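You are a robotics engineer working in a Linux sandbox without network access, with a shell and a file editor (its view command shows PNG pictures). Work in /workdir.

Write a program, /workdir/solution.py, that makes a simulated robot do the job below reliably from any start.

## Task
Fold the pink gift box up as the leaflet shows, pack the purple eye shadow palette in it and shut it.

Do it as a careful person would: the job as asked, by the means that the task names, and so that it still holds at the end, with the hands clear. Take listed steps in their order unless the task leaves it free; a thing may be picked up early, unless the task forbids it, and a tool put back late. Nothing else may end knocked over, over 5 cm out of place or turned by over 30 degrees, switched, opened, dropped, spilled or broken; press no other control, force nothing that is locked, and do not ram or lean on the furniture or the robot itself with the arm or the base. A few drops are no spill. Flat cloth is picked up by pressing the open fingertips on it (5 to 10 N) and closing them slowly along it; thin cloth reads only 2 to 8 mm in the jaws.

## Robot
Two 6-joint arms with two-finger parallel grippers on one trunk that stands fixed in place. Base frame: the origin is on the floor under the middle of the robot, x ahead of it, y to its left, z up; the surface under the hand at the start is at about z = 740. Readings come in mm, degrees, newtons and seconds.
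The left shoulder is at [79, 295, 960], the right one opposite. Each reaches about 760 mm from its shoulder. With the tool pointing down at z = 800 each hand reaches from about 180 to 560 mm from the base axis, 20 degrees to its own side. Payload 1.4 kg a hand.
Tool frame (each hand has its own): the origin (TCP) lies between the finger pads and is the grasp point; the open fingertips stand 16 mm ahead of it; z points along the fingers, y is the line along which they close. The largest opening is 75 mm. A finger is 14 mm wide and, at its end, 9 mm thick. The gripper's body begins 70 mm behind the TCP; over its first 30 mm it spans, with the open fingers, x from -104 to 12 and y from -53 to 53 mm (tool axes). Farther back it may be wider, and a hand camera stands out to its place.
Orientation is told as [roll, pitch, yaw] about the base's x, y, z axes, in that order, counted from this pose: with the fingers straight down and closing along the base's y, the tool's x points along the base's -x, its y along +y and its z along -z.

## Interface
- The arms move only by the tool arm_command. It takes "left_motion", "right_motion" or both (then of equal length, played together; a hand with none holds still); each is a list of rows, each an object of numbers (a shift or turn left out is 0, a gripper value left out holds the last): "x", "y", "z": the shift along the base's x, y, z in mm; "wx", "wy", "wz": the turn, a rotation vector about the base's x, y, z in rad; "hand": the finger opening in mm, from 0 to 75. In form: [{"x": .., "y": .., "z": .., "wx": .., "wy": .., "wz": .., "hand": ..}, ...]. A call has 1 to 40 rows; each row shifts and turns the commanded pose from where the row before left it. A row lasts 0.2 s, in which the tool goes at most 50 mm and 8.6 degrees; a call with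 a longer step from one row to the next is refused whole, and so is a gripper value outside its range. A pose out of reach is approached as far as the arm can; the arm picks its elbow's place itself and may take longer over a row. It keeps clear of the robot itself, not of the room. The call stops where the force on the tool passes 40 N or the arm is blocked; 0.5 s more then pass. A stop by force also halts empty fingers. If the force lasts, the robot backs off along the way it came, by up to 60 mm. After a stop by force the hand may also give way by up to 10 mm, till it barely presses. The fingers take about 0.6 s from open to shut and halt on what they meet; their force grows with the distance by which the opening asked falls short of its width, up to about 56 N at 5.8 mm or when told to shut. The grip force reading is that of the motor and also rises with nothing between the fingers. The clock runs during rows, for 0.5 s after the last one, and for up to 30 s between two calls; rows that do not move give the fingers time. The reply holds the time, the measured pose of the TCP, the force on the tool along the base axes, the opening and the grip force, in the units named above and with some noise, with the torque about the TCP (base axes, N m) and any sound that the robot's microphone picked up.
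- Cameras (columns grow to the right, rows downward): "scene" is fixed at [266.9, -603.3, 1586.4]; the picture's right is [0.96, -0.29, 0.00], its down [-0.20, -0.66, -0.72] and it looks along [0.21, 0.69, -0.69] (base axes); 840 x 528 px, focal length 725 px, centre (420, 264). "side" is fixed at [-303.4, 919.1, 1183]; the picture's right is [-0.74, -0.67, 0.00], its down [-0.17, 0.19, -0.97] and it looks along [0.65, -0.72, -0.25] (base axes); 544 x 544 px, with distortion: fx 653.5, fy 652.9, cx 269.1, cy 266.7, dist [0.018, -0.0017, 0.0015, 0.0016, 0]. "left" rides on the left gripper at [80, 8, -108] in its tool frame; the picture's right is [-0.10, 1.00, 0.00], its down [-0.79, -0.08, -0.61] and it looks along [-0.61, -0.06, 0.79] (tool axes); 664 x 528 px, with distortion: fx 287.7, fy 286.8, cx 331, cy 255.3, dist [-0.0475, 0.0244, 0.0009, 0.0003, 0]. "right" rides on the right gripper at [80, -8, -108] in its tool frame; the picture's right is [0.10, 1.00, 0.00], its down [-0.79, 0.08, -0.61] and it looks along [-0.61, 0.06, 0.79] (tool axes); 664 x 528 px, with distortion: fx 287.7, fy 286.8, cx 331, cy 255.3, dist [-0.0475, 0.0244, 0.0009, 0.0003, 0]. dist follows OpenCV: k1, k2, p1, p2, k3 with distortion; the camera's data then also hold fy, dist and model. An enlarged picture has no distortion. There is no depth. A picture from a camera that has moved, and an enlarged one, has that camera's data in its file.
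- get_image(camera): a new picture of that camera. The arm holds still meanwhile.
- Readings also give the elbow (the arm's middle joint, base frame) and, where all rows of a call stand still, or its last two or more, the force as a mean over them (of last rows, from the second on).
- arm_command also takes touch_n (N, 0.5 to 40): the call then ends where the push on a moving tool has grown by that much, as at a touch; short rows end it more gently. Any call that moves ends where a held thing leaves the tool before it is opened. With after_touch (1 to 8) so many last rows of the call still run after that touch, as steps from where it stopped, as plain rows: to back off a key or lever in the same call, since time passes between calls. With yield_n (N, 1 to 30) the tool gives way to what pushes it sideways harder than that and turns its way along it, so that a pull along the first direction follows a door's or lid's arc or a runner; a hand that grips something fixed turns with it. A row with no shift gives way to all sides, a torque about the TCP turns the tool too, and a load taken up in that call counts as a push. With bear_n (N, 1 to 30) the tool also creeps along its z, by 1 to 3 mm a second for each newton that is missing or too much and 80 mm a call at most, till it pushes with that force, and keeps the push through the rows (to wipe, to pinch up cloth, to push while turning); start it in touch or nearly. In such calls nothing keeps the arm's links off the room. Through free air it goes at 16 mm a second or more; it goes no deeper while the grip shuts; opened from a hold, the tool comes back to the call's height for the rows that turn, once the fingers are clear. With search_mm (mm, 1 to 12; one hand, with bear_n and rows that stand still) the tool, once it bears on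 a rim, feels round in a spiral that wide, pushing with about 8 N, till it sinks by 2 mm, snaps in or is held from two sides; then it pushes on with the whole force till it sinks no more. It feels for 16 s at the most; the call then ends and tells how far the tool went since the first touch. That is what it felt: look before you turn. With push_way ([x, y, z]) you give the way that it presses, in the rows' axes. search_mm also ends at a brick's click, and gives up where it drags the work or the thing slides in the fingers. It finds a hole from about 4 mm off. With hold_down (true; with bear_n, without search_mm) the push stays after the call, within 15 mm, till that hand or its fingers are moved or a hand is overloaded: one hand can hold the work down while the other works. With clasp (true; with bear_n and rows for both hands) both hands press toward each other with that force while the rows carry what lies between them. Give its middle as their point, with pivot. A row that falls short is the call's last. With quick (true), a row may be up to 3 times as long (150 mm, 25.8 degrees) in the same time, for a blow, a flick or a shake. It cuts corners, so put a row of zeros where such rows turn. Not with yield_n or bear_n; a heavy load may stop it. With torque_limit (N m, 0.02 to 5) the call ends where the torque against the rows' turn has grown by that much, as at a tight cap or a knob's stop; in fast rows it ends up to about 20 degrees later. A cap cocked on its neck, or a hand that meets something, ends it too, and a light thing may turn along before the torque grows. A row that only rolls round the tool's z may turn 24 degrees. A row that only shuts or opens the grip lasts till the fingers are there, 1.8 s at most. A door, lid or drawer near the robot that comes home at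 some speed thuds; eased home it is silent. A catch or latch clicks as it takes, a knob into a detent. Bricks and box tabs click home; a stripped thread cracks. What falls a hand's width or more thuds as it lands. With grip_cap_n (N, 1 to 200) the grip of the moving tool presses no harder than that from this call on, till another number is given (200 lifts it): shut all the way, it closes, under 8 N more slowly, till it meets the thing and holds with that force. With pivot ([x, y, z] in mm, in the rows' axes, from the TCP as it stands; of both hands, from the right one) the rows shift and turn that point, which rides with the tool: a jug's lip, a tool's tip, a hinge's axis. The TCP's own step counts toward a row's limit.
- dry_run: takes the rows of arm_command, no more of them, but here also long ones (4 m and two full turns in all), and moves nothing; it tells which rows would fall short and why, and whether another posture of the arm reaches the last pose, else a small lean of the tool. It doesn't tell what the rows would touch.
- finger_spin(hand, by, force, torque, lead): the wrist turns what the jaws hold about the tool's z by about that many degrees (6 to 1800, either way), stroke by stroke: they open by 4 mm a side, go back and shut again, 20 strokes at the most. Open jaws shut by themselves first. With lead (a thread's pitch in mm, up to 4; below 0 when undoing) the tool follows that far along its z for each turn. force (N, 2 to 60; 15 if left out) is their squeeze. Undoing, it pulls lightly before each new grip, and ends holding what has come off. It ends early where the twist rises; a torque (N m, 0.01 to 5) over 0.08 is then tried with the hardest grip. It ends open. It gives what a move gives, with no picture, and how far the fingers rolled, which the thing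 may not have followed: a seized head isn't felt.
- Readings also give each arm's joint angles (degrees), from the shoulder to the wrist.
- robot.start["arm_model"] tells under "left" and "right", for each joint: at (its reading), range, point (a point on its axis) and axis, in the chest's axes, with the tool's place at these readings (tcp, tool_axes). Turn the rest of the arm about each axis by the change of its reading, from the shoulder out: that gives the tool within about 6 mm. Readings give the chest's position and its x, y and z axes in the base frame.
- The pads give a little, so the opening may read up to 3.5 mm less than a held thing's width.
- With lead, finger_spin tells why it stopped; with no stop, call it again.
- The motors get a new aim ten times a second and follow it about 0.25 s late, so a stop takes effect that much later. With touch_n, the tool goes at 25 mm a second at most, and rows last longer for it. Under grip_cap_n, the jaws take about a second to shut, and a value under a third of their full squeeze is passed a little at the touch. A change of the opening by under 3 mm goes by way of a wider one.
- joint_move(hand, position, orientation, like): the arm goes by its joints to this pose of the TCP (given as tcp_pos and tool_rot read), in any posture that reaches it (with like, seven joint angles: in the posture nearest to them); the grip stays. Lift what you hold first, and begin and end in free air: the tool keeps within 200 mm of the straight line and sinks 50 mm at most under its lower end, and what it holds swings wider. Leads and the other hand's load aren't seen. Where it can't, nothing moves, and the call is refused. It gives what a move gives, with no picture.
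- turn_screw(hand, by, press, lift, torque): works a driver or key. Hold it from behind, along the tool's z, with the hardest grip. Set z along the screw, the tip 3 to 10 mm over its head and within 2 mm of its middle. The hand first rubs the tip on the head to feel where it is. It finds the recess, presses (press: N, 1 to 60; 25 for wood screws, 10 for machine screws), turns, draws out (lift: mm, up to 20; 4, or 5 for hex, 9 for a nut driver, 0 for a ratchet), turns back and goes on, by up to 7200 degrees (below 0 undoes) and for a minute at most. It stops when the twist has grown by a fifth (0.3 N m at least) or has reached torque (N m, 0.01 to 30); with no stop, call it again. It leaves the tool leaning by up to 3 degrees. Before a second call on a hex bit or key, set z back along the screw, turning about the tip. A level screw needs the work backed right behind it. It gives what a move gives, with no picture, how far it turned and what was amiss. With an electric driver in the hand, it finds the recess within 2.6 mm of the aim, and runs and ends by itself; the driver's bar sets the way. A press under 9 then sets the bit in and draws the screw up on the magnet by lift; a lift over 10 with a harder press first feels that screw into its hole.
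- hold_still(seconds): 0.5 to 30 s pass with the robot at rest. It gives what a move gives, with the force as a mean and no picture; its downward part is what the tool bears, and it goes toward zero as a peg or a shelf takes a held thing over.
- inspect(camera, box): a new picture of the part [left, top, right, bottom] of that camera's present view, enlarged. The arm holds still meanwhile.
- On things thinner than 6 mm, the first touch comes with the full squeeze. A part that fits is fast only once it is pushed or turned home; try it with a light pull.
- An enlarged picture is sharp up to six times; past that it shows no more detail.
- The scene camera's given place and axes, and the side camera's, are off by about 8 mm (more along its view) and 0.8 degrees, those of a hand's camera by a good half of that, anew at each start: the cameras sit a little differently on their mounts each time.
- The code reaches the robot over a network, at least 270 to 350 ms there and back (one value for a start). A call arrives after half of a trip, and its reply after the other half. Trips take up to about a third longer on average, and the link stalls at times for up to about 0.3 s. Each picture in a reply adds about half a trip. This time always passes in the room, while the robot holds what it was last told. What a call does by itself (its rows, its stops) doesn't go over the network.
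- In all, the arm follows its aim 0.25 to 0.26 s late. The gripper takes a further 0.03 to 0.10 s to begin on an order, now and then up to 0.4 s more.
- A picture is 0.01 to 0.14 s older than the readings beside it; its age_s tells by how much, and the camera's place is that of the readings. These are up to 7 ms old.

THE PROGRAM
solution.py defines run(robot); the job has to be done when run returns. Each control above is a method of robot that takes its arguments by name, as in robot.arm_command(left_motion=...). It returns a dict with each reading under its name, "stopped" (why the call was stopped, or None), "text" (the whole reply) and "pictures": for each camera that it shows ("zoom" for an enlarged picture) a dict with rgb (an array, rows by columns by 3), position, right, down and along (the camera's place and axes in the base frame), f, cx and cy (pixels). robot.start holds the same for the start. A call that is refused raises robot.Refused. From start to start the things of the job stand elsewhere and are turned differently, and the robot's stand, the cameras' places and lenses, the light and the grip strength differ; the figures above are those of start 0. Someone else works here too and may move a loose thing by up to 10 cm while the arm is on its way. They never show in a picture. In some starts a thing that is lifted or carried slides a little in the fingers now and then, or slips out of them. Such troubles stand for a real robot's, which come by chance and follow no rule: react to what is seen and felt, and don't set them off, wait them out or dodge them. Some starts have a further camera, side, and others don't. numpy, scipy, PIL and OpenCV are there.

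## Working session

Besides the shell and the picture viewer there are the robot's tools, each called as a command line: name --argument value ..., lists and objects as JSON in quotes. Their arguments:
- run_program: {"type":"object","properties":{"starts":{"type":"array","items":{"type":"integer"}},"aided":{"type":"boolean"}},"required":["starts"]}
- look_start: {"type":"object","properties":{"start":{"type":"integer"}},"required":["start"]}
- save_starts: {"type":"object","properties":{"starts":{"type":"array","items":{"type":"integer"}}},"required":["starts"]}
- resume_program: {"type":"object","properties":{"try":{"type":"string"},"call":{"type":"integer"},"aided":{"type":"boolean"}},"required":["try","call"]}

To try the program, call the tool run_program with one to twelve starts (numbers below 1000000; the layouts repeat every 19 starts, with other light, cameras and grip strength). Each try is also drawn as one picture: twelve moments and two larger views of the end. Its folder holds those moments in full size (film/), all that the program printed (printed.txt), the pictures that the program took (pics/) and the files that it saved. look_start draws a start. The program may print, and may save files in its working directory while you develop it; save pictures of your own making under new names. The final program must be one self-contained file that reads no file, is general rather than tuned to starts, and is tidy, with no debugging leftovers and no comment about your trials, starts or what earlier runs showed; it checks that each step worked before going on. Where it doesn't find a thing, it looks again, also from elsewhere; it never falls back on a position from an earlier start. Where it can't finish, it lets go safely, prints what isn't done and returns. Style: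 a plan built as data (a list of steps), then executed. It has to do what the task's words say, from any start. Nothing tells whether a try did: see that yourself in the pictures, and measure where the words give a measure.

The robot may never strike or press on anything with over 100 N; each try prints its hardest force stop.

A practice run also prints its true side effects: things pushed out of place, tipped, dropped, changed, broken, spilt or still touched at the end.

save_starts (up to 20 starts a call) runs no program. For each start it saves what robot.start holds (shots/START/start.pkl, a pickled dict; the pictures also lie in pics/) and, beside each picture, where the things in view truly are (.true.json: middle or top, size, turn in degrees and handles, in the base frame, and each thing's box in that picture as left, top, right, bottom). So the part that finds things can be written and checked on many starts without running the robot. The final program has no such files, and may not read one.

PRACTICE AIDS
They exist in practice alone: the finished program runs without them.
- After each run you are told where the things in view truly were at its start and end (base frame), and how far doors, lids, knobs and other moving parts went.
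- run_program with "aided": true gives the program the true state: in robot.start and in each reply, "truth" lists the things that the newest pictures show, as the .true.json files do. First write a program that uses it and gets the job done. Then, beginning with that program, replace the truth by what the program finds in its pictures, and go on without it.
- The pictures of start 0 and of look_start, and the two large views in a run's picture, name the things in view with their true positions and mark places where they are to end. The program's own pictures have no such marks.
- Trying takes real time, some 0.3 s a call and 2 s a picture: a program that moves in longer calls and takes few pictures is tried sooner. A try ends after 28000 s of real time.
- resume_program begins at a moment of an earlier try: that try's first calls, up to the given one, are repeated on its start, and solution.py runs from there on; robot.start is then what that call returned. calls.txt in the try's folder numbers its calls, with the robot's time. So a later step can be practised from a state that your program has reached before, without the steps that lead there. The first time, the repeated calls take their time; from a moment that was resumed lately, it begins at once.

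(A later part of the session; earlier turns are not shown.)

```bash
cd /workdir && cat skills.py
```

```text
from hands import *

Flap = namedtuple("Flap", "crease outward width")
FLAPS = {"sideR": Flap((76.5, 0), 0, 43), "sideL": Flap((-76.5, 0), 180, 43), "inner": Flap((0, -103), -90, 44),
         "front": Flap((0, -56.6), -90, 43.1), "back": Flap((0, 56.6), 90, 42.8)}
FRONT, STRIP, BACK, LID = 43.1, 6.6, 42.8, 103.1
FINGER, SPREAD = 8, 44
FACE = CARD / 2
FOR_SIDES, FOR_FRONT_EARS = vec(382, 113, 45), vec(336, 46, 19)
FOR_BACK_EARS, FOR_LID = vec(370, 108, -13), vec(376, 50, -5)
FOR_RIGHT_WING, FOR_LEFT_WING = vec(392, 35, 30), vec(395, 70, 145)


def ray(angle):
    """The direction of a panel that is turned up by this angle, in its crease's frame."""
    return vec(cosd(angle), 0, sind(angle))


class Folder(Hands):
    """The ways of bending the card. Each works in the frame of a crease: x outward, y along it, z up."""

    def hinge(self, name):
        return self.eyes.base() @ shift(*FLAPS[name].crease, FACE) @ rz(FLAPS[name].outward)

    def fold_side(self, name, to=153):
        """Bends a side further, in the way that its present angle allows."""
        self.eyes.moved.add(name)
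        rest = max(0, self.eyes.angles[name])
        if rest < 33:
            self.prise(name, rest)
        else:
            self.crease(name, rest, to)

    def prise(self, name, rest, span=76, most_tilt=48, start=38, end=90, speed=35, hand="left"):
        """One fingertip stands on the card while the other takes the flap's edge and rolls it up."""
        arm, H, width = self.arms[hand], self.hinge(name), FLAPS[name].width
        edge, lift = width * cosd(rest), max(width * sind(rest) - 1, 0)
        anchor, level, error, wide = edge - span, -2.3, 0, span - 1
        G = self.best_roll(hand, [H @ shift(anchor + 30, 0, z) @ ry(-t) for z, t in ((FACE, 0), (20, min(42, most_tilt)))])

        def stand(tilt, opening, z=FACE, x=None):
            return H @ shift(anchor if x is None else x, 0, z) @ ry(-tilt - error) @ shift(FINGER + opening / 2) @ G

        def press(T, force, at, hold_back=0, **options):
            return Way(T, H[:3, :3] @ vec(-hold_back, 0, -force), at=apply(H, (anchor + at, 0, FACE)), **options)

        def hook(angle, x):
            corner = width * ray(angle) - FACE * ray(angle + 90) - (x, 0, FACE)
            tilt = min(most_tilt, heading(corner[::2]) - np.degrees(np.arcsin(lift / np.linalg.norm(corner))))
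            return tilt, corner @ ray(tilt) - FINGER

        most_tilt = next((t for t in range(most_tilt, 20, -3) if arm.margin(stand(t, 45, x=anchor + 5), 18 * PRESS) > 2), 20)
        self.travel(hand, stand(level, wide, 12 + lift), wide)
        self.must(**{hand: [Way(stand(level, wide, 1), speed=30), press(stand(level, wide, 1), 12, 32)]})
        error = np.clip(np.degrees(np.arcsin(H[:3, 0] @ arm.pose()[:3, 2])) - level, -3, 3)
        apart, near = stand(level, wide), stand(level, span - FINGER)
        self.go(hand, press(apart, 16, 12), press(apart, 16, 12, opening=0), press(near, 16, 9, time=1.2), cap=7)
        for _ in range(2):
            if self.go(hand, press(near, 23, 6, 3), press(near, 23, 6, 3, opening=0, time=0.4), cap=15 if rest < 5 else 12):
                break
        self.show("shut", hand, H, name)
        if arm.width < span - 24:
            raise Trouble("the fingers missed the edge")
        anchor = edge - FINGER - arm.width
        stroke = [hook(angle, anchor) for angle in (np.linspace(3, start, 4) if rest < 5 else np.linspace(rest + 3, end, 6))]
        self.go(hand, *[press(stand(t, w), min(22, 11 / sind(max(t, 5))), 2, 3, speed=speed) for t, w in stroke])
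        self.show("roll", hand, H, name)
        T = arm.pose()
        self.go(hand, Way(arm.goal, arm.push, opening=75), Way(T, speed=100), cap=200)
        self.fly(hand, Way(shift(z=25) @ T, speed=100), Way(stand(0, 75, 55, -25), speed=100))

    def crease(self, name, rest, to, hand="left"):
        """One fingertip stands on the card while the other draws the half-raised flap over toward it."""
        H, width = self.hinge(name), FLAPS[name].width
        anchor = max(-50, width * cosd(rest) - 76)
        G = self.best_roll(hand, [H @ shift(anchor + 30, 0, FACE) @ ry(-tilt) for tilt in (0, 20)])

        def draw(angle, clear=0, time=0):
            tilt = np.interp(angle - min(rest, 65), (0, 35), (3, 20))
            foot = -FACE * ray(angle + 90) - (anchor, 0, FACE)
            contact = min(width, -(foot @ ray(tilt + 90)) / (ray(angle) @ ray(tilt + 90)))
            opening = min(75, max((foot + r * ray(angle)) @ ray(tilt) for r in (contact, width)) - FINGER + clear)
            at = apply(H, (anchor + 2 + np.interp(angle, (90, 160), (0, 0.25)) * (opening + 6), 0, FACE))
            T = H @ shift(anchor, 0, FACE) @ ry(-tilt) @ shift(FINGER + opening / 2) @ G
            push = H[:3, :3] @ vec(-1, 0, -np.interp(angle, (50, 75), (20, 15)))
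            return Way(T, push, opening=round(opening), at=at, time=time)

        start, back = draw(rest, 14), 0.58 * to
        self.travel(hand, shift(z=width + 8) @ start.T, start.opening)
        self.must(20, **{hand: [Way(start.T, speed=50), start]})
        self.must(**{hand: [start, draw(rest, time=1)] + [draw(angle, time=0.8) for angle in np.linspace(rest, to, 7)[1:]]})
        self.show("over", hand, H, name)
        self.body.wait(8)
        self.go(hand, *[draw(angle, time=0.4) for angle in np.linspace(to, back, 4)[1:]], draw(back, 12, 0.4))
        self.go(hand, Way(draw(back, 12).T, speed=100))
        self.fly(hand, Way(draw(back, 12).T @ shift(z=-48), speed=100))

    def turn_ear(self, name, to):
        """Pinches an ear and turns it in with the wrist, while the other hand holds the blank down."""
        self.eyes.moved.add(name)
        at_back, side = name.startswith("b"), 1 if name.endswith("R") else -1
        hand, holder, end = ("left", "right", 1) if at_back else ("right", "left", -1)
        B, rest, back = self.eyes.base(), self.eyes.angles[name] + 2, 0.58 * to + 3
        H = B @ shift(side * 76.5, end * 53.2, FACE) @ ry(side * 3)
        leaning = shift(*B[:3, 0] * side * 32 * sind(87 - self.eyes.angles["side" + name[-1]]))

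        def grip(angle, roll, z=19):
            return H @ rz(end * (90 + side * angle)) @ shift(52 if roll and at_back else 42, 0, z) @ rz(roll) @ DOWN

        roll = max((0, 180), key=lambda r: min(self.arms[hand].margin(grip(angle, r)) for angle in np.linspace(rest, to, 9)))
        K = self.hover(holder, (25, 150), 20) if holder == "left" else self.hover(holder, (0, -120), -20)
        self.travel(hand, leaning @ grip(rest, roll, 58), 36)
        self.body.settle(hand, 2)
        self.pinch(hand, leaning @ grip(rest, roll), 36)
        self.show("pinch", hand, B, name, "side" + name[-1])
        turn = [Way(grip(angle, roll), speed=100) for angle in np.linspace(rest + 18, to, 9)]
        self.must(**{holder: [Way(K, speed=40), Way(K, 12 * PRESS)],
                     hand: [Way(leaning @ grip(rest, roll), time=1.2), Way(grip(rest, roll))] + turn})
        self.show("bent", hand, B, name, "side" + name[-1])
        self.body.wait(7)
        self.go(hand, *[Way(grip(angle, roll), speed=100) for angle in np.linspace(to - 10, back, 5)])
        self.body.free(**{holder: [Way(K, speed=100), Way(shift(z=10) @ K)],
                          hand: [Way(grip(back, roll), opening=26, time=0.6), Way(grip(back, roll, 58), speed=100)]})

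    def lift_inner(self):
        """Lifts the inner wall's edge off the table, far enough for a finger to get under it."""
        self.eyes.moved.add("inner")
        self.prise("inner", max(0, self.eyes.curl()), span=73, most_tilt=27, start=48, end=52, speed=30)

    def shovel(self, to=72, hand="right", holder="left"):
        """One fingertip goes under the lifted inner wall and raises the whole front."""
        self.eyes.moved |= {"front", "inner"}
        H, curl, hold, rest = self.hinge("front"), self.eyes.curl(), vec(0, 0, -20), 0.575 * (to - 13)
        R, G = H[:3, :3], self.best_roll(hand, [H @ shift(x, 0, z) @ ry(50) for x, z in ((100, 10), (0, 70))])

        def tip(x, z, push=(0, 0, 0), time=0):
            return Way(H @ shift(x, 0, z) @ ry(50) @ shift(-27) @ G, push, time=time)

        def arc(wall, strain):
            inner = wall + curl + 0.6 * strain
            x, _, z = FRONT * ray(wall) + STRIP * ray(wall + 0.3 * strain) + 18 * ray(inner) - FACE * ray(inner + 90)
            force = 11.6 * strain / np.interp(inner, (35, 50, 130), (85, 67, 63))
            return tip(x, max(z, 5), R @ ray(wall + 90 + 0.4 * (inner - wall)) * force, 0.6)

        K = self.hover(holder, (0, 2), 25)
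        self.travel(hand, tip(106, 14).T, 54)
        self.body.settle(hand, 1.5)
        self.must(**{holder: [Way(K, speed=40), Way(K, hold)], hand: [tip(103, 4.6, (0, 0, -2))]})
        lifting = [tip(76, 4.6, R @ vec(-1, 0, -1), 0.8)] + [arc(a, min(a, 0.425 * a + 7.5)) for a in np.linspace(8, to, 9)]
        self.must(**{hand: lifting, holder: self.resisting(K, lifting)})
        self.show("up", hand, H, "inner", "fearL", "fearR")
        self.body.wait(5)
        self.must(**{hand: [arc(a, a - rest) for a in np.linspace(to, rest, 4)[1:]], holder: [Way(K, hold, time=1.8)]})
        self.body.free(**{hand: [Way(shift(*R @ vec(45, 0, 8)) @ self.arms[hand].goal, speed=100)],
                          holder: [Way(K, speed=100), Way(shift(z=10) @ K)]})
        self.eyes.angles.update(front=48, **curled(curl + 4))

    @staticmethod
    def resisting(K, ways):
        """Way points of the hand that holds the base down against these of the other."""
        return [Way(K, vec(0, 0, -20) - way.push[:3] * (0.4, 0.4, 0), time=way.time) for way in ways]

    def front_angles(self, front, curl):
        """The front wall's angle and curl; seen end-on they are vague, so near the usual ones these weigh more."""
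        seen, usual = vec(self.eyes.angles["front"], self.eyes.curl()), vec(front, curl)
        return usual + 0.25 * (seen - usual) if (np.abs(seen - usual) < (7, 16)).all() else seen

    def nip(self, hand="right"):
        """Pinches the inner wall together with the narrow top strip, and bends the strip's own crease."""
        self.eyes.moved |= {"front", "inner"}
        arm, H, (front, curl) = self.arms[hand], self.hinge("front"), self.front_angles(47.5, 18)
        start, back = front + curl, min(front + 58, 102)
        G = self.best_roll(hand, [H @ shift(35, 0, z) @ ry(90 - a) for a, z in ((start, 30), (100, 15))]) @ shift(8)

        def grip(wall, inner, off=0):
            return H @ shift(*FRONT * ray(wall)) @ ry(90 - inner) @ shift(z=off + 1) @ G

        def turn(wall, inner, force, speed=60):
            return Way(grip(wall, inner), H[:3, :3] @ vec(0.1, 0, -1) * force, moment=-H[:3, 1] * 20 * force, speed=speed)

        to = next((a for a in range(118, 90, -2) if arm.margin(grip(12, a), turn(12, a, 20).push) > 2), 90)
        self.travel(hand, grip(front, start, 56), 32)
        self.go(hand, Way(grip(front, start, 16)))
        self.body.settle(hand)
        self.pinch(hand, grip(front, start), 32)
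        self.show("pinch", hand, H, "inner")
        bend = zip((25, 15, 10, 10), np.linspace(start + 15, to, 4), (16, 20, 20, 20))
        self.must(**{hand: [turn(front - 8, start + 6, 12)] + [turn(*point, 70) for point in bend]})
        self.show("bent %d" % to, hand, H, "inner")
        self.body.wait(5)
        self.go(hand, Way(grip(front - 4, back), PRESS, speed=70), Way(grip(front - 4, back), opening=40, time=0.6))
        self.fly(hand, Way(grip(front, back, 56), speed=100))
        self.eyes.angles.update(front=36, **curled(66))

    def roll(self, wall=85, hand="right", holder="left"):
        """One fingertip backs the front wall, the other curls the inner wall over, and they close on both."""
        self.eyes.moved |= {"front", "inner"}
        H, start = self.hinge("front"), min(100, self.front_angles(38, 64)[1])
        R, top = H[:3, :3], curled(start)["top"]
        G = self.best_roll(hand, [H @ shift(x, 0, z) @ ry(tilt) for x, z, tilt in ((50, 40, 50), (0, 15, 0))])

        def tips(upper, tilt, opening, on_upper=np.zeros(3), on_lower=np.zeros(3), time=0.5):
            push = np.r_[R @ (on_upper + on_lower), R @ np.cross(ray(180 - tilt) * opening / 2, on_upper - on_lower)]
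            return Way(H @ shift(*upper) @ ry(tilt) @ shift(opening / 2) @ G, push, opening=round(opening), time=time)

        def backing(angle):
            return 29 * ray(angle) - FACE * ray(angle + 90)

        def raising(angle, moment):
            share = np.interp(angle, (74, 85), (0, 0.8))
            forces = ray(angle + start + 90) * (1 - share) * moment / 55, vec(-1, 0, -0.2) * share * moment / 29
            return tips(backing(angle) + 40 * ray(128), 52, 40, *forces, time=0.7)

        def curling(curl):
            strip = np.interp(curl - start, (0, 45), (top, 88))
            upper = FRONT * ray(wall) + STRIP * ray(wall + strip) + 26 * ray(wall + curl) - FACE * ray(wall + curl + 90)
            apart = upper - backing(wall)
            tilt = max(4, heading((-apart[0], apart[2])))
            opening = apart @ ray(wall + 90) / cosd(tilt - 90 + wall)
            on_upper = ray(wall + curl + 90) * min(1, (curl - start) / 50) * 230 / 26
            support = max(0, 190 + np.cross(upper, on_upper)[1]) / ((upper - opening * ray(180 - tilt)) @ ray(wall))
            on_lower = support * (ray(wall + 90) - ray(wall) * np.interp(curl, (95, 120), (0.2, 0.55)))
            return tips(upper, tilt, opening, on_upper, on_lower)

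        def down(force):
            return Way(H @ shift(-12, 0, 8) @ G, force * PRESS[:3], moment=-H[:3, 1] * 20 * force, opening=30, time=1.4)

        self.travel(hand, tips(vec(72, 0, 25) + 40 * ray(128), 52, 40).T, 40)
        self.body.settle(hand, 1.5)
        K = self.hover(holder, (0, 2), 25)
        self.must(200, **{holder: [Way(K, speed=40), Way(K, 20 * PRESS)]})
        up = [Way(tips(vec(44, 0, 24) + 40 * ray(128), 52, 40).T, time=0.8), raising(64, 70), raising(74, 135), raising(wall, 190)]
        for ways in (up, [curling(curl) for curl in np.linspace(start + 8, 112, 5)]):
            self.must(**{hand: ways, holder: self.resisting(K, ways)})
            self.show("curl", hand, H, "inner", "fearL", "fearR", "sideL", "sideR")
        self.go(holder, Way(K, speed=100))
        self.fly(holder, Way(K @ shift(z=-50)), Way(shift(*R @ vec(-80, 0, 0)) @ K @ shift(z=-50), speed=150))
        self.go(hand, down(8))
        self.show("curl", hand, H, "inner", "fearL", "fearR", "sideL", "sideR")
        for force in (12, 17):
            if (inv(H) @ self.arms[hand].pose())[2, 3] > 20:
                self.go(hand, down(force))
                self.show("harder", hand, H, "inner", "fearL", "fearR", "sideL", "sideR")
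        self.clinch(hand, H, G)

    def clinch(self, hand, H, G):
        """Squeezes the front wall and the inner wall together and eases off, so that the tabs drop into their slots."""
        arm = self.arms[hand]
        for opening in (20, 13, 9, 5.5, 9, 5.5, 9, 13):
< truncated lines 250-312 >
..., opening=14, time=0.8), Way(edge @ G, opening=5, time=0.8), cap=200)
        self.show("hold", holder, self.hinge("front"), "inner")
        if self.arms[holder].width < 6:
            raise Trouble("the fingers missed the front wall")
        behind, hold = pair(start, clear=18)
        self.must(**{holder: [hold]})
        self.show("tipped", holder, self.hinge("front"), "inner", "back", "lid")
        self.travel(hand, behind.T @ shift(z=-65), 0)
        self.must(**{hand: [behind]})
        stiffness = 6 if start > 10 else 220
        both([pair(a, min(220, stiffness * (a - start))) for a in np.linspace(start, 90, 11)] + [pair(90, 280, flex=8)])
        self.show("upright", hand, self.hinge("back"), "back", "lid", "flap")
        self.body.wait(8)
        both([pair(80, 135), pair(65, 70), pair(50), pair(50, clear=15)])
        self.go(holder, Way(edge @ G, speed=100), Way(edge @ G, opening=36, time=0.8))
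        self.body.free(**{hand: [Way(self.arms[hand].goal @ shift(z=-65), speed=100)],
                          holder: [Way(shift(z=45) @ edge @ G, speed=100)]})

    def on_lid(self, back):
        """The frame of the lid's crease, turned with the lid, when the back wall stands at this angle."""
        return self.hinge("back") @ ry(-back) @ shift(BACK) @ ry(-self.eyes.angles["lid"])

    def turn_wing(self, name, to=157):
        """Pinches a wing of the raised lid from above and turns it in with the wrist, while the other hand holds the base."""
        self.eyes.moved |= {name, "back"}
        hand, side = ("left", 1) if name == "wingR" else ("right", -1)
        H = self.on_lid(self.eyes.angles["back"]) @ shift(73, -side * 72) @ rz(-side * 90)
        holder, rest, back = OTHER[hand], max(0, self.eyes.angles[name]), 0.58 * to + 3

        def grip(angle, off=0):
            return H @ ry(-angle) @ shift(32) @ rx(-side * 90) @ ry(20) @ shift(z=off) @ DOWN

        K = self.hover(holder, (0, 0), -26)
        self.travel(hand, grip(rest, 45), 36)
        self.body.settle(hand)
        self.pinch(hand, grip(rest), 36)
        self.show("pinch", hand, H, name, "back", "lid", "flap")
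        turn = [Way(grip(angle), moment=-H[:3, 1] * 130, speed=100) for angle in np.linspace(rest + 18, to, 9)]
        self.must(**{holder: [Way(K, speed=40), Way(K, 18 * PRESS)], hand: [Way(grip(rest), time=1.8)] + turn})
        self.show("bent", hand, H, name, "back", "lid", "flap")
        self.body.wait(9)
        self.go(hand, *[Way(grip(angle), speed=100) for angle in np.linspace(to - 10, back, 5)])
        self.body.free(**{holder: [Way(K, time=1.2), Way(K @ shift(z=-50), speed=100)],
                          hand: [Way(grip(back), opening=26, time=0.6), Way(grip(back, 45), speed=100)]})

    def turn_flap(self, to=118, low=28, hand="left"):
        """Pinches the flap and turns it in; as the wrist alone cannot turn so far, the box rocks back meanwhile."""
        self.eyes.moved |= {"flap", "back"}
        H, up, rest, back = self.hinge("back"), self.eyes.angles["back"], max(0, self.eyes.angles["flap"]), 0.54 * to

        def grip(wall, flap, off=0):
            return self.on_lid(wall) @ shift(LID) @ ry(90 - flap) @ shift(z=14) @ rx(-20) @ shift(z=off)

        G = self.best_roll(hand, [grip(up, rest), grip(low, to)])

        def turn(flap, begin, moment):
            wall = np.interp(flap, (begin, to), (up, low))
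            return Way(grip(wall, flap) @ G, (0, 0, -moment / (BACK + LID) / cosd(wall)), moment=-H[:3, 1] * moment, speed=80)

        self.travel(hand, grip(up, rest, 45) @ G, 40)
        self.body.settle(hand, 2)
        self.pinch(hand, grip(up, rest) @ G, 40)
        self.show("pinch", hand, H, "flap", "back", "lid")
        self.must(**{hand: [turn(flap, rest, 200) for flap in np.linspace(rest + 14, to, 7)]})
        self.show("bent", hand, H, "flap", "back", "lid")
        self.body.wait(8)
        self.go(hand, *[turn(flap, back, 200 * (flap - back) / (to - back)) for flap in np.linspace(to, back, 5)[1:]])
        self.fly(hand, Way(grip(up, back) @ G, opening=40, time=0.6), Way(grip(up, back, 42) @ G, speed=100))

    def shut_lid(self, hand="left"):
        """Lays open fingertips flat on the lid and presses it level, once its flap is inside the box."""
        self.eyes.moved |= {"back", "lid"}
        push, back, lid = self.lid_pusher(hand, SPREAD), self.eyes.angles["back"], self.eyes.angles["lid"]

        def iron(slope, force, moment, forward, time=0.8):
            return push(90, 90 - slope, 67, force, (sind(slope) - forward / force) / cosd(slope), at=moment / force, time=time)

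        if back + lid < 155:
            self.tuck(hand, push, iron)
        else:
            self.travel(hand, push(90, min(90, back + lid - 90), 67, clear=15).T, SPREAD)
        self.go(hand, iron(3, 12, 550, 1), iron(0, 15, 760, 0))
        self.body.wait(2)
        self.show("held", "lid", self.hinge("back"))
        self.go(hand, push(90, 90, 67, speed=100))
        self.fly(hand, push(90, 90, 67, clear=45))

    def tuck(self, hand, push, iron, up=27, bent=110):
        """One hand lowers the lid; the other first keeps the box from sliding and then tucks the flap in."""
        H, other, (back, lid, flap) = self.hinge("back"), OTHER[hand], map(self.eyes.angles.get, ("back", "lid", "flap"))
        R, G = H[:3, :3], self.best_roll(other, [H @ shift(-121, 0, 5) @ ry(-45), H @ shift(-110, 0, 70) @ ry(-24)])
        stop, behind = H @ shift(-121, 0, 4.2) @ ry(-45) @ G, push(back, lid, 67, clear=15).T

        def on_flap(slope, flap, force, clear=0, spot=26, **options):
            way = 180 - slope + flap
            point = BACK * ray(90) + LID * ray(180 - slope) + spot * ray(way) - (FACE + clear) * ray(way + 90)
            return Way(H @ shift(*point) @ ry(-24) @ shift(-FINGER) @ G, R @ ray(-12) * force, **options)

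        self.travel(other, shift(*R @ vec(-6, 0, 10)) @ stop, 0)
        self.body.settle(other)
        self.travel(hand, behind @ shift(z=-35), SPREAD)
        self.must(**{other: [Way(stop, speed=40), Way(stop, 14 * PRESS)], hand: [Way(behind)]})
        self.show("stop", "lid", H)
        ways = [push(a, lid, 67, min(200, 4.5 * (a - back)) / 110, 0.45, time=0.7) for a in np.linspace(back, 90, 4)[1:]]
        for slope, *load in ((76, 3.8, 255, 3.3), (60, 3.6, 240, 2.3), (45, 4, 225, 1.8), (35, 6, 220, 2)):
            ways += [iron(slope, *load, 0.9)] * int(slope < 85 - lid)
        self.must(200, **{hand: ways + [iron(up, 10, 220, 2.2, 0.9)]})
        self.show("lower", "lid", H)
        if (inv(H) @ self.arms[hand].pose())[2, 3] < 51:
            raise Trouble("a fingertip slid off the lid")
        self.go(other, Way(stop, speed=100))
        ready = on_flap(up, flap, 0, 12)
        around = shift(*R @ vec(-35, 0, 25)) @ stop, shift(*R @ vec(-28, 0, 12)) @ ready.T
        self.fly(other, *[Way(T, speed=120) for T in around], ready)
        self.body.settle(other)
        self.show("ready", "lid", H)
        force = 4.2 * (bent - min(flap, 70)) / 26
        stroke = list(zip(np.linspace(flap, bent, 4), np.linspace(0, force, 4)))
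        self.must(**{other: [on_flap(up, a, f, time=0.7) for a, f in stroke],
                     hand: [iron(up, 10, 170, 2.2 + f / 2, 0.7) for _, f in stroke]})
        self.show("tuck", "lid", H)
        for _ in range(3):
            lag = R[:, 0] @ gap(self.arms[other].pose(), self.arms[other].goal)[:3]
            if lag < 1.5:
                break
            force += min(2.5, lag / 2)
            self.must(**{other: [on_flap(up, bent, force, time=0.6)], hand: [iron(up, 10, 170, 2.2 + force / 2, 0.6)]})
            self.show("more", "lid", H)
        for extra in (0.5, 2.5, 4.5):
            self.must(**{other: [on_flap(slope, bent, force + extra, spot=spot, time=0.8) for slope, spot in ((22, 26), (17, 21))],
                         hand: [iron(slope, 10, 240, 2.2 + force / 2) for slope in (21, 14.5)]})
            self.show("sink", "lid", H)
            if heading(-(R.T @ self.arms[hand].pose()[:3, 2])[::-2]) < 17:
                break
        else:
            raise Trouble("the flap did not go in")
        out = [on_flap(17, bent, force, spot=9, time=0.8), on_flap(17, bent - 8, 0, spot=9, time=0.8),
               on_flap(17, bent - 8, 0, 15, 1, time=0.6)]
        self.must(**{other: out, hand: [iron(13, 10, 280, 2.2 + force / 2), iron(11, 10, 330, 2), iron(9, 10, 380, 1.5, 0.6)]})
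        self.show("in", "lid", H)
        self.go(other, Way(shift(*R @ vec(-45, 0, 10)) @ self.arms[other].goal, speed=100))

    def repose(self, goal):
        """Pinches a standing side and slides the box toward a place, as far as one wrist can."""
        turn, (start, end) = wrap(goal[2] - self.eyes.box[2]), (apply(flat(p), MIDDLE) for p in (self.eyes.box, goal))
        moves, options = [shift(*start + u * (end - start)) @ rz(u * turn) @ shift(*-start) for u in np.linspace(0, 1, 21)], []
        for name, (hand, arm), roll in product(("sideL", "sideR"), self.arms.items(), (90, -90)):
            rest, path = self.eyes.angles[name], []
            G = self.hinge(name) @ ry(90 - min(90, rest + 4)) @ shift(z=24) @ rz(roll) @ DOWN
            if rest < 50 or arm.margin(G @ shift(z=-40)) < 4:
                continue
            for T in (shift(z=3) @ move @ G for move in moves):
                if min(arm.margin(T), arm.margin(T @ shift(z=-40))) < 4 or path and abs(arm.solve(T)[5] - arm.solve(path[-1])[5]) > 60:
                    break
                path.append(T)
            options += [(n + min(map(arm.margin, path[:n])) / 100, hand, G, path[:n]) for n in range(len(path), 2, -5)]
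        for _, hand, G, path in sorted(options, key=first, reverse=True):
            self.give_way(OTHER[hand])
            if self.can_pass(hand, G @ shift(z=-35), G, *path[::3], path[-1], path[-1] @ shift(z=-40)):
                break
        else:
            raise Trouble("no hand can move the box")
        self.travel(hand, G @ shift(z=-35), 40)
        self.pinch(hand, G, 40)
        B, T = moves[len(path) - 1] @ self.eyes.base(), shift(z=-3) @ path[-1]
        self.must(**{hand: [Way(P, speed=100) for P in path]})
        self.eyes.box = vec(*B[:2, 3], heading(B[:2, 0]))
        self.body.settle(hand, 2)
        self.go(hand, Way(T, time=0.4), Way(T, opening=40, time=0.6))
        self.fly(hand, Way(T @ shift(z=-40), speed=100))

    def palette_grips(self, place, goal, most_lean=30, spare=3):
        """The right hand's poses for taking the palette at one place and leaving it at another, the most upright first."""
        arm = self.arms["right"]
        for lean, roll, turn in product((0, 10, -10, 20, -18, 30), (0, 180), (0, 180)):
            G = rz(roll) @ shift(z=4 + abs(lean) / 8) @ ry(-lean) @ DOWN
            ends = flat(place) @ G, flat(goal) @ rz(turn) @ G
            if abs(lean) <= most_lean and min(arm.margin(shift(z=z) @ T) for T in ends for z in (0, 60)) > spare:
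                yield ends

    def can_carry(self, place, goal, most_lean, spare=3):
        return any(self.palette_grips(place, goal, most_lean, spare))

    def reach_palette(self, goal, hand="right"):
        """The open hand comes to stand over the palette and looks at it; returns the poses for taking and leaving it, if any."""
        for _ in range(3):
            place = self.eyes.palette
            for take, leave in self.palette_grips(place, goal):
                if all(self.can_pass(hand, shift(z=45) @ T, T) for T in (take, leave)):
                    break
            else:
                return None
            self.travel(hand, shift(z=50) @ take, 75)
            seen = self.eyes.palette_below(hand)
            self.show("palette", None if seen is None else (seen - place).round(1))
            if seen is None:
                break
            moved, self.eyes.palette = vec(*(seen - place)[:2], wrap(2 * (seen - place)[2]) / 2), seen
            if np.linalg.norm(moved[:2]) < 9 and abs(moved[2]) < 8:
                return flat(place + moved) @ inv(flat(place)) @ take, leave
        raise Trouble("the palette is not where it was")

    def free_palette(self):
        """Slides the palette over bare table to the nearest place where the fingers can take it."""
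        now, paths = self.eyes.palette, np.array(list(product(range(-160, 161, 20), range(-160, 161, 20), [0])), float)
        for path in sorted(paths[np.linalg.norm(paths, axis=1) > 30], key=np.linalg.norm):
            room = min(self.eyes.room_for(now + path / 2), self.eyes.room_for(now + path), self.eyes.finger_room(now + path) - 15)
            if room > 0 and self.can_carry(now + path, FOR_LID, 30, 8):
                ahead = np.clip(apply(rz(-now[2]), path), (-28, -10, PALETTE[2]), (28, 10, PALETTE[2]))
                self.show("free", now, path)
                return self.pull(*self.reach_over(["right"], [apply(flat(now), ahead)], path))
        raise Trouble("there is no place to slide the palette to")

    def move_palette(self, goal, floor=0):
        """Carries the palette to a place and says so; where the fingers cannot take it, only slides it to where they can."""
        grips = self.reach_palette(goal)
        if grips is None or self.eyes.finger_room(self.eyes.palette) < 4:
            self.free_palette()
            return False
        self.carry(grips[0], shift(z=floor) @ grips[1])
        return True

    def centre_palette(self, hand="right"):
        """Says whether a palette that slipped into the box lies clear of the wings and the flap; if not, slides it to the middle."""
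        grips = self.reach_palette(self.eyes.box)
        x, y, _ = apply(inv(self.eyes.base()) @ flat(self.eyes.palette), PALETTE_CORNERS).T
        clear = np.abs(x).max() < 67 and -40 < y.min() and y.max() < 54
        if grips and not clear:
            T = shift(z=PALETTE[2] - 2) @ grips[0]
            self.go(hand, Way(shift(z=25) @ T, opening=0, time=1))
            self.pull(hand, T, apply(rz(self.eyes.box[2]), (-x.mean(), 4 - y.mean(), 0)))
        return clear

    def carry(self, take, leave, hand="right"):
        """Picks the palette up across its width and lays it down elsewhere, or back if the way is barred."""
        arm = self.arms[hand]
        self.go(hand, Way(shift(z=30) @ take))
        self.body.settle(hand)
        self.must(25, **{hand: [Way(take), Way(take, opening=0, time=1)]})
        self.show("grip", hand, flat(self.eyes.palette))
        for T in (leave, take):
            if not 48 < arm.width < 58:
                raise Trouble("the fingers do not hold the palette")
            with suppress(Trouble, self.body.robot.Refused):
                self.travel(hand, shift(z=55) @ T, height=TABLE + 62)
                break
        self.body.settle(hand)
        self.go(hand, Way(T, speed=40))
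        self.show("down", hand, T)
        self.go(hand, Way(T, opening=66, time=0.8), cap=200)
        self.fly(hand, Way(shift(z=60) @ T, speed=80))
        self.show("left")
```

```bash
cd /workdir && cat hands.py see.py
```

```text
from see import *

OTHER = {"left": "right", "right": "left"}
REST = {"left": shift(340, 330, 985) @ rz(-80) @ ry(-10) @ DOWN,
        "right": shift(330, -255, 1010) @ rz(78) @ ry(-22) @ DOWN}
SLIDING_POSTURES = ((0, 0), (12, 0), (24, 0), (36, 0), (-25, 90), (-25, -90))
LOOKOUTS = (shift(90, 0, 0), shift(-10, -50, 30), shift(40, 50, 30))


class Hands:
    """Moves of the arms that all of the work shares."""

    def __init__(self, body, eyes):
        self.body, self.eyes, self.arms = body, eyes, body.arms

    def go(self, hand, *ways, cap=None):
        return self.body.move(cap, **{hand: ways})

    def fly(self, hand, *ways):
        return self.body.free(**{hand: ways})

    def must(self, cap=None, **ways):
        """A move of one hand or both that has to get through."""
        if not self.body.move(cap, **ways):
            raise Trouble("a move was stopped")

    def best_roll(self, hand, poses):
        """Of the two ways round to set the fingers across a crease, the one that suits the arm."""
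        return max((rz(roll) @ DOWN for roll in (90, -90)), key=lambda G: min(self.arms[hand].margin(T @ G) for T in poses))

    def route(self, hand, T, opening=None, height=None):
        """Way points up, over (turning the wrist the way its range allows) and down to a pose."""
        arm, ways = self.arms[hand], []
        height = height or (815 if self.eyes.angles["back"] < 10 else 900)

        def above(P):
            for inward in np.arange(0, 0.3, 0.02):
                U = shift(*(arm.root[:2, 3] - P[:2, 3]) * inward, max(0, height - P[2, 3])) @ P
                for out in (0, 20, 40, 60):
                    if arm.margin(shift(out) @ U) > 1:
                        return shift(out) @ U
            raise Trouble("there is no way for the %s arm" % hand)

        step = gap(arm.goal, T)
        if np.linalg.norm(step[:2]) >= 25 or np.linalg.norm(step[3:]) >= 40:
            ways.append(Way(above(arm.goal), speed=150))
            start, end = (arm.plan(above(P), np.zeros(6))[0] for P in (arm.goal, T))
            for q in np.linspace(start, end, int(np.abs(end - start).max() // 15) + 2)[1:]:
                ways.append(Way(above(arm.true_pose(q, arm.levers(q)[1])), opening=opening, speed=200))
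        return ways + [Way(T, opening=opening, speed=120)]

    def travel(self, hand, T, opening=None, height=None):
        if not self.fly(hand, *self.route(hand, T, opening, height)):
            raise Trouble("the %s arm was stopped on its way" % hand)

    def can_pass(self, hand, start, *poses):
        try:
            return self.body.allows(hand, self.route(hand, start) + [Way(T) for T in poses])
        except Trouble:
            return False

    def hover(self, hand, spot, lean):
        """Closed fingertips come to stand just over a spot of the blank; returns their pose on it."""
        place = self.eyes.base() @ twist((*spot, CARD + 1, -lean, 0, 0))
        T = max((place @ rz(turn) @ DOWN for turn in (0, 180)), key=self.arms[hand].margin)
        self.travel(hand, shift(z=10) @ T, 0)
        return T

    def pinch(self, hand, T, opening):
        """Closes the fingers gently on a standing piece of card."""
        self.go(hand, Way(T, opening=opening), Way(T, opening=9, time=0.8), Way(T, opening=0, time=0.4), cap=200)
        for _ in range(3):
            if self.arms[hand].width > CARD:
                self.go(hand, Way(T, opening=0, time=0.8))
        if self.arms[hand].width < 0.7:
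            raise Trouble("the fingers missed the card")

    def let_go(self):
        """Opens the fingers, eases off and draws both hands back."""
        for hand, arm in self.arms.items():
            T = arm.pose()
            if T[2, 3] > 900:
                continue
            back = max((T @ shift(z=-40), shift(z=40) @ T, T @ shift(z=-20)), key=lambda U: min(2, arm.margin(U)))
            opening = min(75, arm.width + 22) if arm.width > 0.7 else None
            with suppress(Trouble, self.body.robot.Refused):
                self.go(hand, Way(arm.goal, arm.push, opening=opening, time=0.6), Way(T, speed=100), cap=200)
                self.fly(hand, Way(back))

    def park(self, hand, offset):
        if np.abs(gap(self.arms[hand].goal, offset @ REST[hand])).max() > 0.5 or self.arms[hand].opening != 75:
            self.travel(hand, offset @ REST[hand], 75)
            self.arms[hand].trim(0.4)

    def give_way(self, hand):
        """An idle arm swings out to its own side, so that the other can reach across."""
        arm = self.arms[hand]
        self.park(hand, arm.root @ rz(-20 * arm.sign) @ inv(arm.root))

    def rest(self, offset=np.eye(4)):
        """Brings both hands to the places from which they watch the work, the working ones first."""
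        for attempt in range(4):
            heights = {hand: arm.goal[2, 3] for hand, arm in self.arms.items()}
            try:
                for hand in sorted(HANDS, key=lambda h: (heights[h] < 950, heights[h]), reverse=attempt % 2 == 0):
                    self.park(hand, offset)
                return
            except (Trouble, self.body.robot.Refused):
                self.let_go()
        raise Trouble("the arms cannot get back")

    def search(self, find, what):
        """Looks for something from the resting places and, failing that, from elsewhere."""
        for offset in (np.eye(4), *LOOKOUTS):
            self.rest(offset)
            if find():
                return self.rest()
        raise Trouble("%s is nowhere to be seen" % what)

    def reach_over(self, hands, spots, path):
        """Closed fingertips come to stand over a spot, the earlier in the list the better, from which they can follow a path."""
        options = []
        for hand, (rank, spot), (lean, roll) in product(hands, enumerate(spots), SLIDING_POSTURES):
            arm = self.arms[hand]
            T = shift(*spot) @ rz(heading(spot - arm.root[:3, 3])) @ ry(-lean) @ rz(roll) @ DOWN
            margin = min(arm.margin(shift(*part * path + (0, 0, z)) @ T) for part in (0, 1) for z in (-15, 60))
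            options.append((min(20, margin) - abs(lean) / 4 - 1.5 * rank, hand, T))
        for _, hand, T in sorted(options, key=first, reverse=True):
            if self.can_pass(hand, shift(z=45) @ T, T, shift(*path) @ T):
                self.travel(hand, shift(z=45) @ T, 0)
                return hand, T, path
        raise Trouble("no hand reaches that far")

    def pull(self, hand, T, path):
        """Presses closed fingertips on something and slides it along a path."""
        arm, press = self.arms[hand], vec(0, 0, -8)
        for _ in range(2):
            self.must(**{hand: [Way(T), Way(T, press)]})
            T = shift(z=arm.pose()[2, 3] - T[2, 3]) @ T
        self.show("press", hand, self.eyes.base())
        push = press + 3.6 * path / np.linalg.norm(path)
        self.go(hand, Way(T, push), Way(shift(*path) @ T, push))
        T = arm.pose()
        self.go(hand, Way(T, speed=100))
        self.fly(hand, Way(shift(z=40) @ T, speed=100))

    def reach_blank(self):
        spots = [apply(self.eyes.base(), (0, y, CARD)) for y in (78, 0, 150, -78)]
        return self.reach_over(HANDS, spots, np.r_[CENTRE - self.eyes.middle(), 0])

    def drag(self):
        """Slides the flat blank to the middle of the workplace; if it seems to have moved meanwhile, looks anew first."""
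        before, stroke = self.eyes.middle(), self.reach_blank()
        if self.eyes.find_blank(("scene",)) and np.linalg.norm(self.eyes.middle() - before) > 30:
            self.search(self.eyes.find_blank, "the box")
            stroke = self.reach_blank()
        self.pull(*stroke)

    def survey_poses(self, hand, dice):
        """Varied postures from which a hand's camera has the blank in view."""
        arm, poses = self.arms[hand], []
        while len(poses) < 8:
            T = shift(*vec(365, 130 if hand == "left" else 50) + dice.uniform(-70, 70, 2), dice.uniform(790, 850))
            T = T @ rx(dice.uniform(-30, 30)) @ ry(dice.uniform(-25, 10)) @ rz(dice.uniform(-130, 130)) @ DOWN
            eye, along = (T @ arm.mount)[:3, 3], (T @ arm.mount)[:3, 2]
            seen = eye[:2] - 0.6 * along[:2] * (eye[2] - TABLE) / along[2]
            if arm.margin(T) > 10 and eye[2] > 850 and eye[0] > 230 and np.linalg.norm(seen - CENTRE) < 130:
                poses.append(T)
        return sorted(poses, key=lambda T: arm.solve(T)[5])

    def touch(self, hand):
        """Feels the height of the flat blank, lightly and then hard."""
        arm, spot = self.arms[hand], apply(self.eyes.base(), MIDDLE) + (10, -55, CARD)
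        T = shift(*spot) @ rz(heading(spot - arm.root[:3, 3])) @ ry(-12) @ DOWN
        self.travel(hand, shift(z=15) @ T, 0)
        self.must(**{hand: [Way(T, speed=40)]})
        for force in (6, 12, 22):
            self.must(**{hand: [Way(T, (0, 0, -force))]})
            self.eyes.touches.append((hand, arm.q.copy(), arm.strain()))
        self.go(hand, Way(T, speed=100))
        self.fly(hand, Way(shift(z=20) @ T, speed=100))

    def measure_arms(self):
        """Looks at the flat blank from many postures and touches it, to learn where the hands truly are."""
        eyes, dice = self.eyes, np.random.RandomState(1)
        eyes.shots, eyes.touches = [], []
        for hand in HANDS:
            self.arms[hand].recalibrate(CAL_MEAN)
            for T in self.survey_poses(hand, dice):
                self.travel(hand, T, 75)
                eyes.survey(hand, eyes.view(hand))
            self.rest()
        if min(sum(shot[0] == hand for shot in eyes.shots) for hand in HANDS) < 5 or eyes.calibrate().max() > 8:
            raise Trouble("the pictures of the blank do not agree")
        self.rest()
        for hand in HANDS:
            eyes.survey(hand, eyes.close_view(hand))
        for hand in HANDS:
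            self.touch(hand)
            self.rest()
        misses = eyes.calibrate()
        self.show("cal", len(misses), misses.max().round(1), eyes.box, misses[-6:], *[self.arms[h].cal[[8, 24]] for h in HANDS])
        if misses.max() > 8:
            raise Trouble("the touches and the pictures do not agree")
        self.rest()
        eyes.fix_cameras()

    def show(self, *a): pass
from track import *

FINGER_ENDS = np.array([(x, y, 0) for x in (-7, 7) for y in (-8, 8)])
ZOOM = {"left": (370, 294), "right": (265, 211)}
PICTURE = vec(664, 528)


class Eyes:
    """What is known of the box and the palette, and the ways to find it out."""

    def __init__(self, body):
        self.robot, self.arms = body.robot, body.arms
        self.box = self.palette = self.doubted = self.room = None
        self.angles, self.moved = dict.fromkeys(HINGES, 0.0), set()
        self.fix = {hand: np.eye(4) for hand in HANDS}
        self.shots, self.touches = [], []

    def base(self):
        return flat(self.box)

    def middle(self):
        return apply(self.base(), MIDDLE)[:2]

    def curl(self):
        """How far the inner wall is turned against the front wall."""
        return self.angles["top"] + self.angles["inner"]

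    def palette_in_box(self):
        return self.angles["back"] > 30 and np.linalg.norm((self.palette - self.box)[:2]) < 55

    def camera(self, hand):
        return self.arms[hand].pose() @ self.arms[hand].camera()

    def view(self, camera):
        view = View(self.robot.get_image(camera=camera)["pictures"][camera])
        if camera in HANDS:
            view.pose = self.camera(camera)
        return view

    def close_view(self, hand):
        """An enlarged picture of the box from a hand's camera."""
        lens, size, pose = self.robot.start["pictures"][hand], vec(*ZOOM[hand]), self.camera(hand)
        P = apply(inv(pose) @ self.base(), (CORNERS @ frames(self.angles).transpose(0, 2, 1))[..., :3].reshape(-1, 3))
        uv = lens["f"] * P[:, :2] / np.maximum(P[:, 2:], 1) + (lens["cx"], lens["cy"])
        corner = np.clip((uv.min(0) + uv.max(0) - size) / 2, 0, PICTURE - size).round()
        box = [int(side) for side in np.r_[corner, corner + size]]
        view = View(self.robot.inspect(camera=hand, box=box)["pictures"]["zoom"])
        view.pose = pose @ self.fix[hand]
        return view

    def find_blank(self, cameras=("scene", "left", "right")):
        """Finds the flat blank anywhere on the table."""
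        found = []
        for camera in cameras:
            found += search_table([self.view(camera)], self.angles)
            if found[-1][0] > 0.9:
                break
        score, place = max(found, key=first)
        if score > 0.7:
            self.box = place
        return score > 0.7

    def find_box(self):
        """Follows the box from where it was; failing that, searches the table for it."""
        views = [self.close_view(hand) for hand in HANDS]
        fits = [track(views, self.box, self.angles, self.moved)]
        self.show("fit", views, fits[0])
        if fits[0][0] < 0.92:
            fits.append(track(views, fits[0][1], self.angles, HINGES))
        if max(map(first, fits)) < 0.88:
            wide = [self.view(hand) for hand in HANDS]
            guesses = [track(wide, place, self.angles, self.moved) for _, place in search_table(wide, self.angles, 3)]
            known, self.box = self.box, max(guesses, key=first)[1]
            fits.append(track([self.close_view(hand) for hand in HANDS], self.box, self.angles, self.moved))
            self.box = known
        quality, place, angles = max(fits, key=first)
        if quality > 0.75:
            self.box, self.angles, self.moved = vec(*place[:2], wrap(place[2])), angles, set()
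        return quality > 0.75

    def find_palette(self):
        """Finds the palette in the box or on the table, and notes where the table is free."""
        for camera in ("right", "scene", "left"):
            table = TableView(self.view(camera))
            in_box = camera == "right" and self.angles["back"] > 30 and table.palette_share(self.box) > 0.25
            place = self.box.copy() if in_box else table.find_palette(self.palette)
            if place is not None:
                self.palette, self.room = place, table.room(place)
                return True
        return False

    def palette_below(self, hand):
        """The palette's place as a hand over it sees it. If glare hides it, two looks from afar that agree will do."""
        seen = TableView(self.view(hand), self.palette_in_box()).find_palette(self.palette)
        if seen is None and self.doubted is not None and np.linalg.norm((self.palette - self.doubted)[:2]) < 8:
            seen = self.palette
        self.doubted = self.palette if seen is None else None
        return seen

    def room_for(self, place):
        """How much room the palette, and the hand that holds it, would have at a place."""
        distances = []
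        for plan, half in zip(self.room, (PALETTE[:2] + (0, 8), (100, 40))):
            x, y = np.int32((rim_of(place, half) - AREA[:2]) / CELL).T
            distances.append(plan[y.clip(0, plan.shape[0] - 1), x.clip(0, plan.shape[1] - 1)].min())
        return min(distances[0], 10 + 2 * distances[1])

    def finger_room(self, place):
        """How far the box's standing parts stay from open fingers that take the palette at a place."""
        P = np.einsum("nij,nj->ni", (inv(flat(place)) @ self.base() @ frames(self.angles))[RIM_PANEL], RIM)
        return (np.abs(P[P[:, 2] > 8, :2]) - (50, 52)).max(1).min(initial=99)

    def survey(self, hand, view):
        """Measures the hand camera's pose over the flat blank and keeps it for the calibration."""
        arm, place = self.arms[hand], slide([view], self.box, self.angles)[1]
        correction, covariance = align(view, place, (15.0, 4.0), (40, 30, 15, 8, 4, 3))
        if correction is not None:
            weight = np.linalg.inv(np.linalg.cholesky(covariance + np.diag(np.repeat((0.5, 0.15), 3) ** 2)))
            self.shots.append((hand, arm.q.copy(), arm.levers(arm.q)[1], inv(flat(place)) @ view.pose @ correction, weight))

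    def calibrate(self, may_drop=True):
        """Fits the errors of both arms to the touches and the surveyed camera poses, bar an odd one; returns what each misses."""
        arms, guess = self.arms, self.box

        def split(x):
            return {h: CAL_MEAN + CAL_SPREAD * part for h, part in zip(HANDS, np.split(x[3:], 2))}, guess + x[:3] * (20, 20, 5)

        def misses(x):
            cal, box = split(x)
            seen = [weight @ untwist(inv(flat(box) @ pose) @ arms[h].true_pose(q, load, cal[h]) @ arms[h].camera(cal[h]))
                    for h, q, load, pose, weight in self.shots]
            felt = [[2 * (apply(arms[h].true_pose(q, load, cal[h]), FINGER_ENDS)[:, 2].min() - TABLE - CARD)]
                    for h, q, load in self.touches]
            return seen + felt

        start = np.concatenate([np.zeros(3)] + [(arms[h].cal - CAL_MEAN) / CAL_SPREAD for h in HANDS])
        x = least_squares(lambda x: np.concatenate(misses(x) + [x]), start, max_nfev=6).x
        cal, self.box = split(x)
        for hand in HANDS:
            arms[hand].recalibrate(cal[hand])
        missed = np.array([np.linalg.norm(miss) for miss in misses(x)])
        worst = missed[:len(self.shots)].argmax()
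        if may_drop and missed[worst] > 5:
            del self.shots[worst]
            return self.calibrate(False)
        return missed

    def fix_cameras(self):
        """Takes out what error is left of the resting cameras' poses."""
        for hand in HANDS:
            correction = align(self.close_view(hand), self.box, (1.0, 0.3), (15, 8, 4, 3))[0]
            if correction is not None:
                self.fix[hand] = self.fix[hand] @ correction

    def show(self, *a): pass
```

```bash
cd /workdir && sed -n 245,315p skills.py
```

```text
    def clinch(self, hand, H, G):
        """Squeezes the front wall and the inner wall together and eases off, so that the tabs drop into their slots."""
        arm = self.arms[hand]
        for opening in (20, 13, 9, 5.5, 9, 5.5, 9, 13):
            self.go(hand, Way(H @ shift(FACE - max(opening, 9.6) / 2, 0, 6) @ G, opening=opening, time=0.8))
            self.show("clinch", hand, H, "inner")
        self.go(hand, Way(arm.goal, opening=24, time=1))
        self.fly(hand, Way(shift(z=70) @ arm.goal))

    def squeeze_front(self, hand="right"):
        """The front stands and its inner wall hangs over the ears: closes the fingers on both."""
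        self.eyes.moved |= {"front", "inner"}
        H = self.hinge("front")
        G = self.best_roll(hand, [H @ shift(-20, 0, z) for z in (6, 80)])
        self.travel(hand, H @ shift(-11, 0, 65) @ G, 36)
        self.body.settle(hand)
        down = [Way(H @ shift(-12, 0, z) @ G, (0, 0, -force), moment=-H[:3, 1] * 100, opening=opening, time=0.8)
                for z, opening, force in ((22, 32, 7), (8, 30, 5))]
        self.must(200, **{hand: [Way(H @ shift(-11, 0, 30) @ G, opening=36)] + down})
        self.clinch(hand, H, G)

    def press_front(self, hand="right"):
        """Presses on top of the rolled front wall, which clicks its tabs home."""
        self.eyes.moved |= {"front", "inner"}
        H = self.hinge("front")
        T = H @ shift(-5, 0, 45) @ self.best_roll(hand, [H @ shift(z=45)])
        self.travel(hand, shift(z=15) @ T, 0)
        self.body.settle(hand)
        self.go(hand, Way(T, speed=40), Way(T, 23 * PRESS, time=2.4))
        self.show("press", hand, H, "inner")
        self.go(hand, Way(T, speed=100))
        self.fly(hand, Way(shift(z=35) @ T))

    def lid_pusher(self, hand, opening):
        """Makes way points of fingertips on the outside of the lid: the upper one leads, then both lie flat on it."""
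        H = self.hinge("back")
        G = self.best_roll(hand, [H @ shift(x, 0, z) @ ry(tilt) for x, z, tilt in ((150, 40, 45), (20, 110, 45), (-40, 45, 0))])

        def push(back, lid, spot, force=0, drag=0, clear=0, at=None, **options):
            slope = back + lid
            hinge = BACK * ray(back) - (FACE + clear) * ray(slope + 90)
            T = H @ shift(*hinge + spot * ray(slope)) @ ry(min(180 - slope, 45)) @ shift(FINGER + opening / 2) @ G
            force = H[:3, :3] @ (ray(slope + 90) - drag * ray(slope)) * force
            return Way(T, force, at=apply(H, hinge + (at or spot) * ray(slope)), opening=opening, **options)

        return push

    def stand_back(self, hand="left", holder="right"):
        """One hand tips the box by its front wall, so that the other gets behind the lid and can push the back wall upright."""
        self.eyes.moved.add("back")
        push, start, lid = self.lid_pusher(hand, 0), max(0, self.eyes.angles["back"]), self.eyes.angles["lid"]
        edge, crease = self.hinge("front") @ shift(FACE, 0, -FACE), self.hinge("back")[:3, 3]
        G = shift(-FACE - STRIP / 2, 0, 21) @ self.best_roll(holder, [edge @ ry(tip) @ shift(z=21) for tip in (0, 45)])

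        def pair(back, moment=0, clear=0, flex=0):
            tipped, spot = edge @ ry(max(0, 45 - back)), np.interp(back, (45, 85), (92, 70))
            way = push(max(45, back), lid + flex, spot, moment / (BACK + spot), 0.3, clear, time=0.6)
            way.T = shift(*apply(tipped @ inv(edge), crease) - crease) @ way.T
            hold = Way(tipped @ G, -way.push[:3], at=way.T[:3, 3], time=0.6)
            hold.push += PRESS * np.interp(back, (35, 50), (3, 8))
            return way, hold

        def both(pairs):
            self.must(**dict(zip((hand, holder), zip(*pairs))))

        self.travel(holder, shift(z=40) @ edge @ G, 36)
        self.go(holder, Way(edge @ G), Way(edge @ G, opening=14, time=0.8), Way(edge @ G, opening=5, time=0.8), cap=200)
        self.show("hold", holder, self.hinge("front"), "inner")
        if self.arms[holder].width < 6:
            raise Trouble("the fingers missed the front wall")
```

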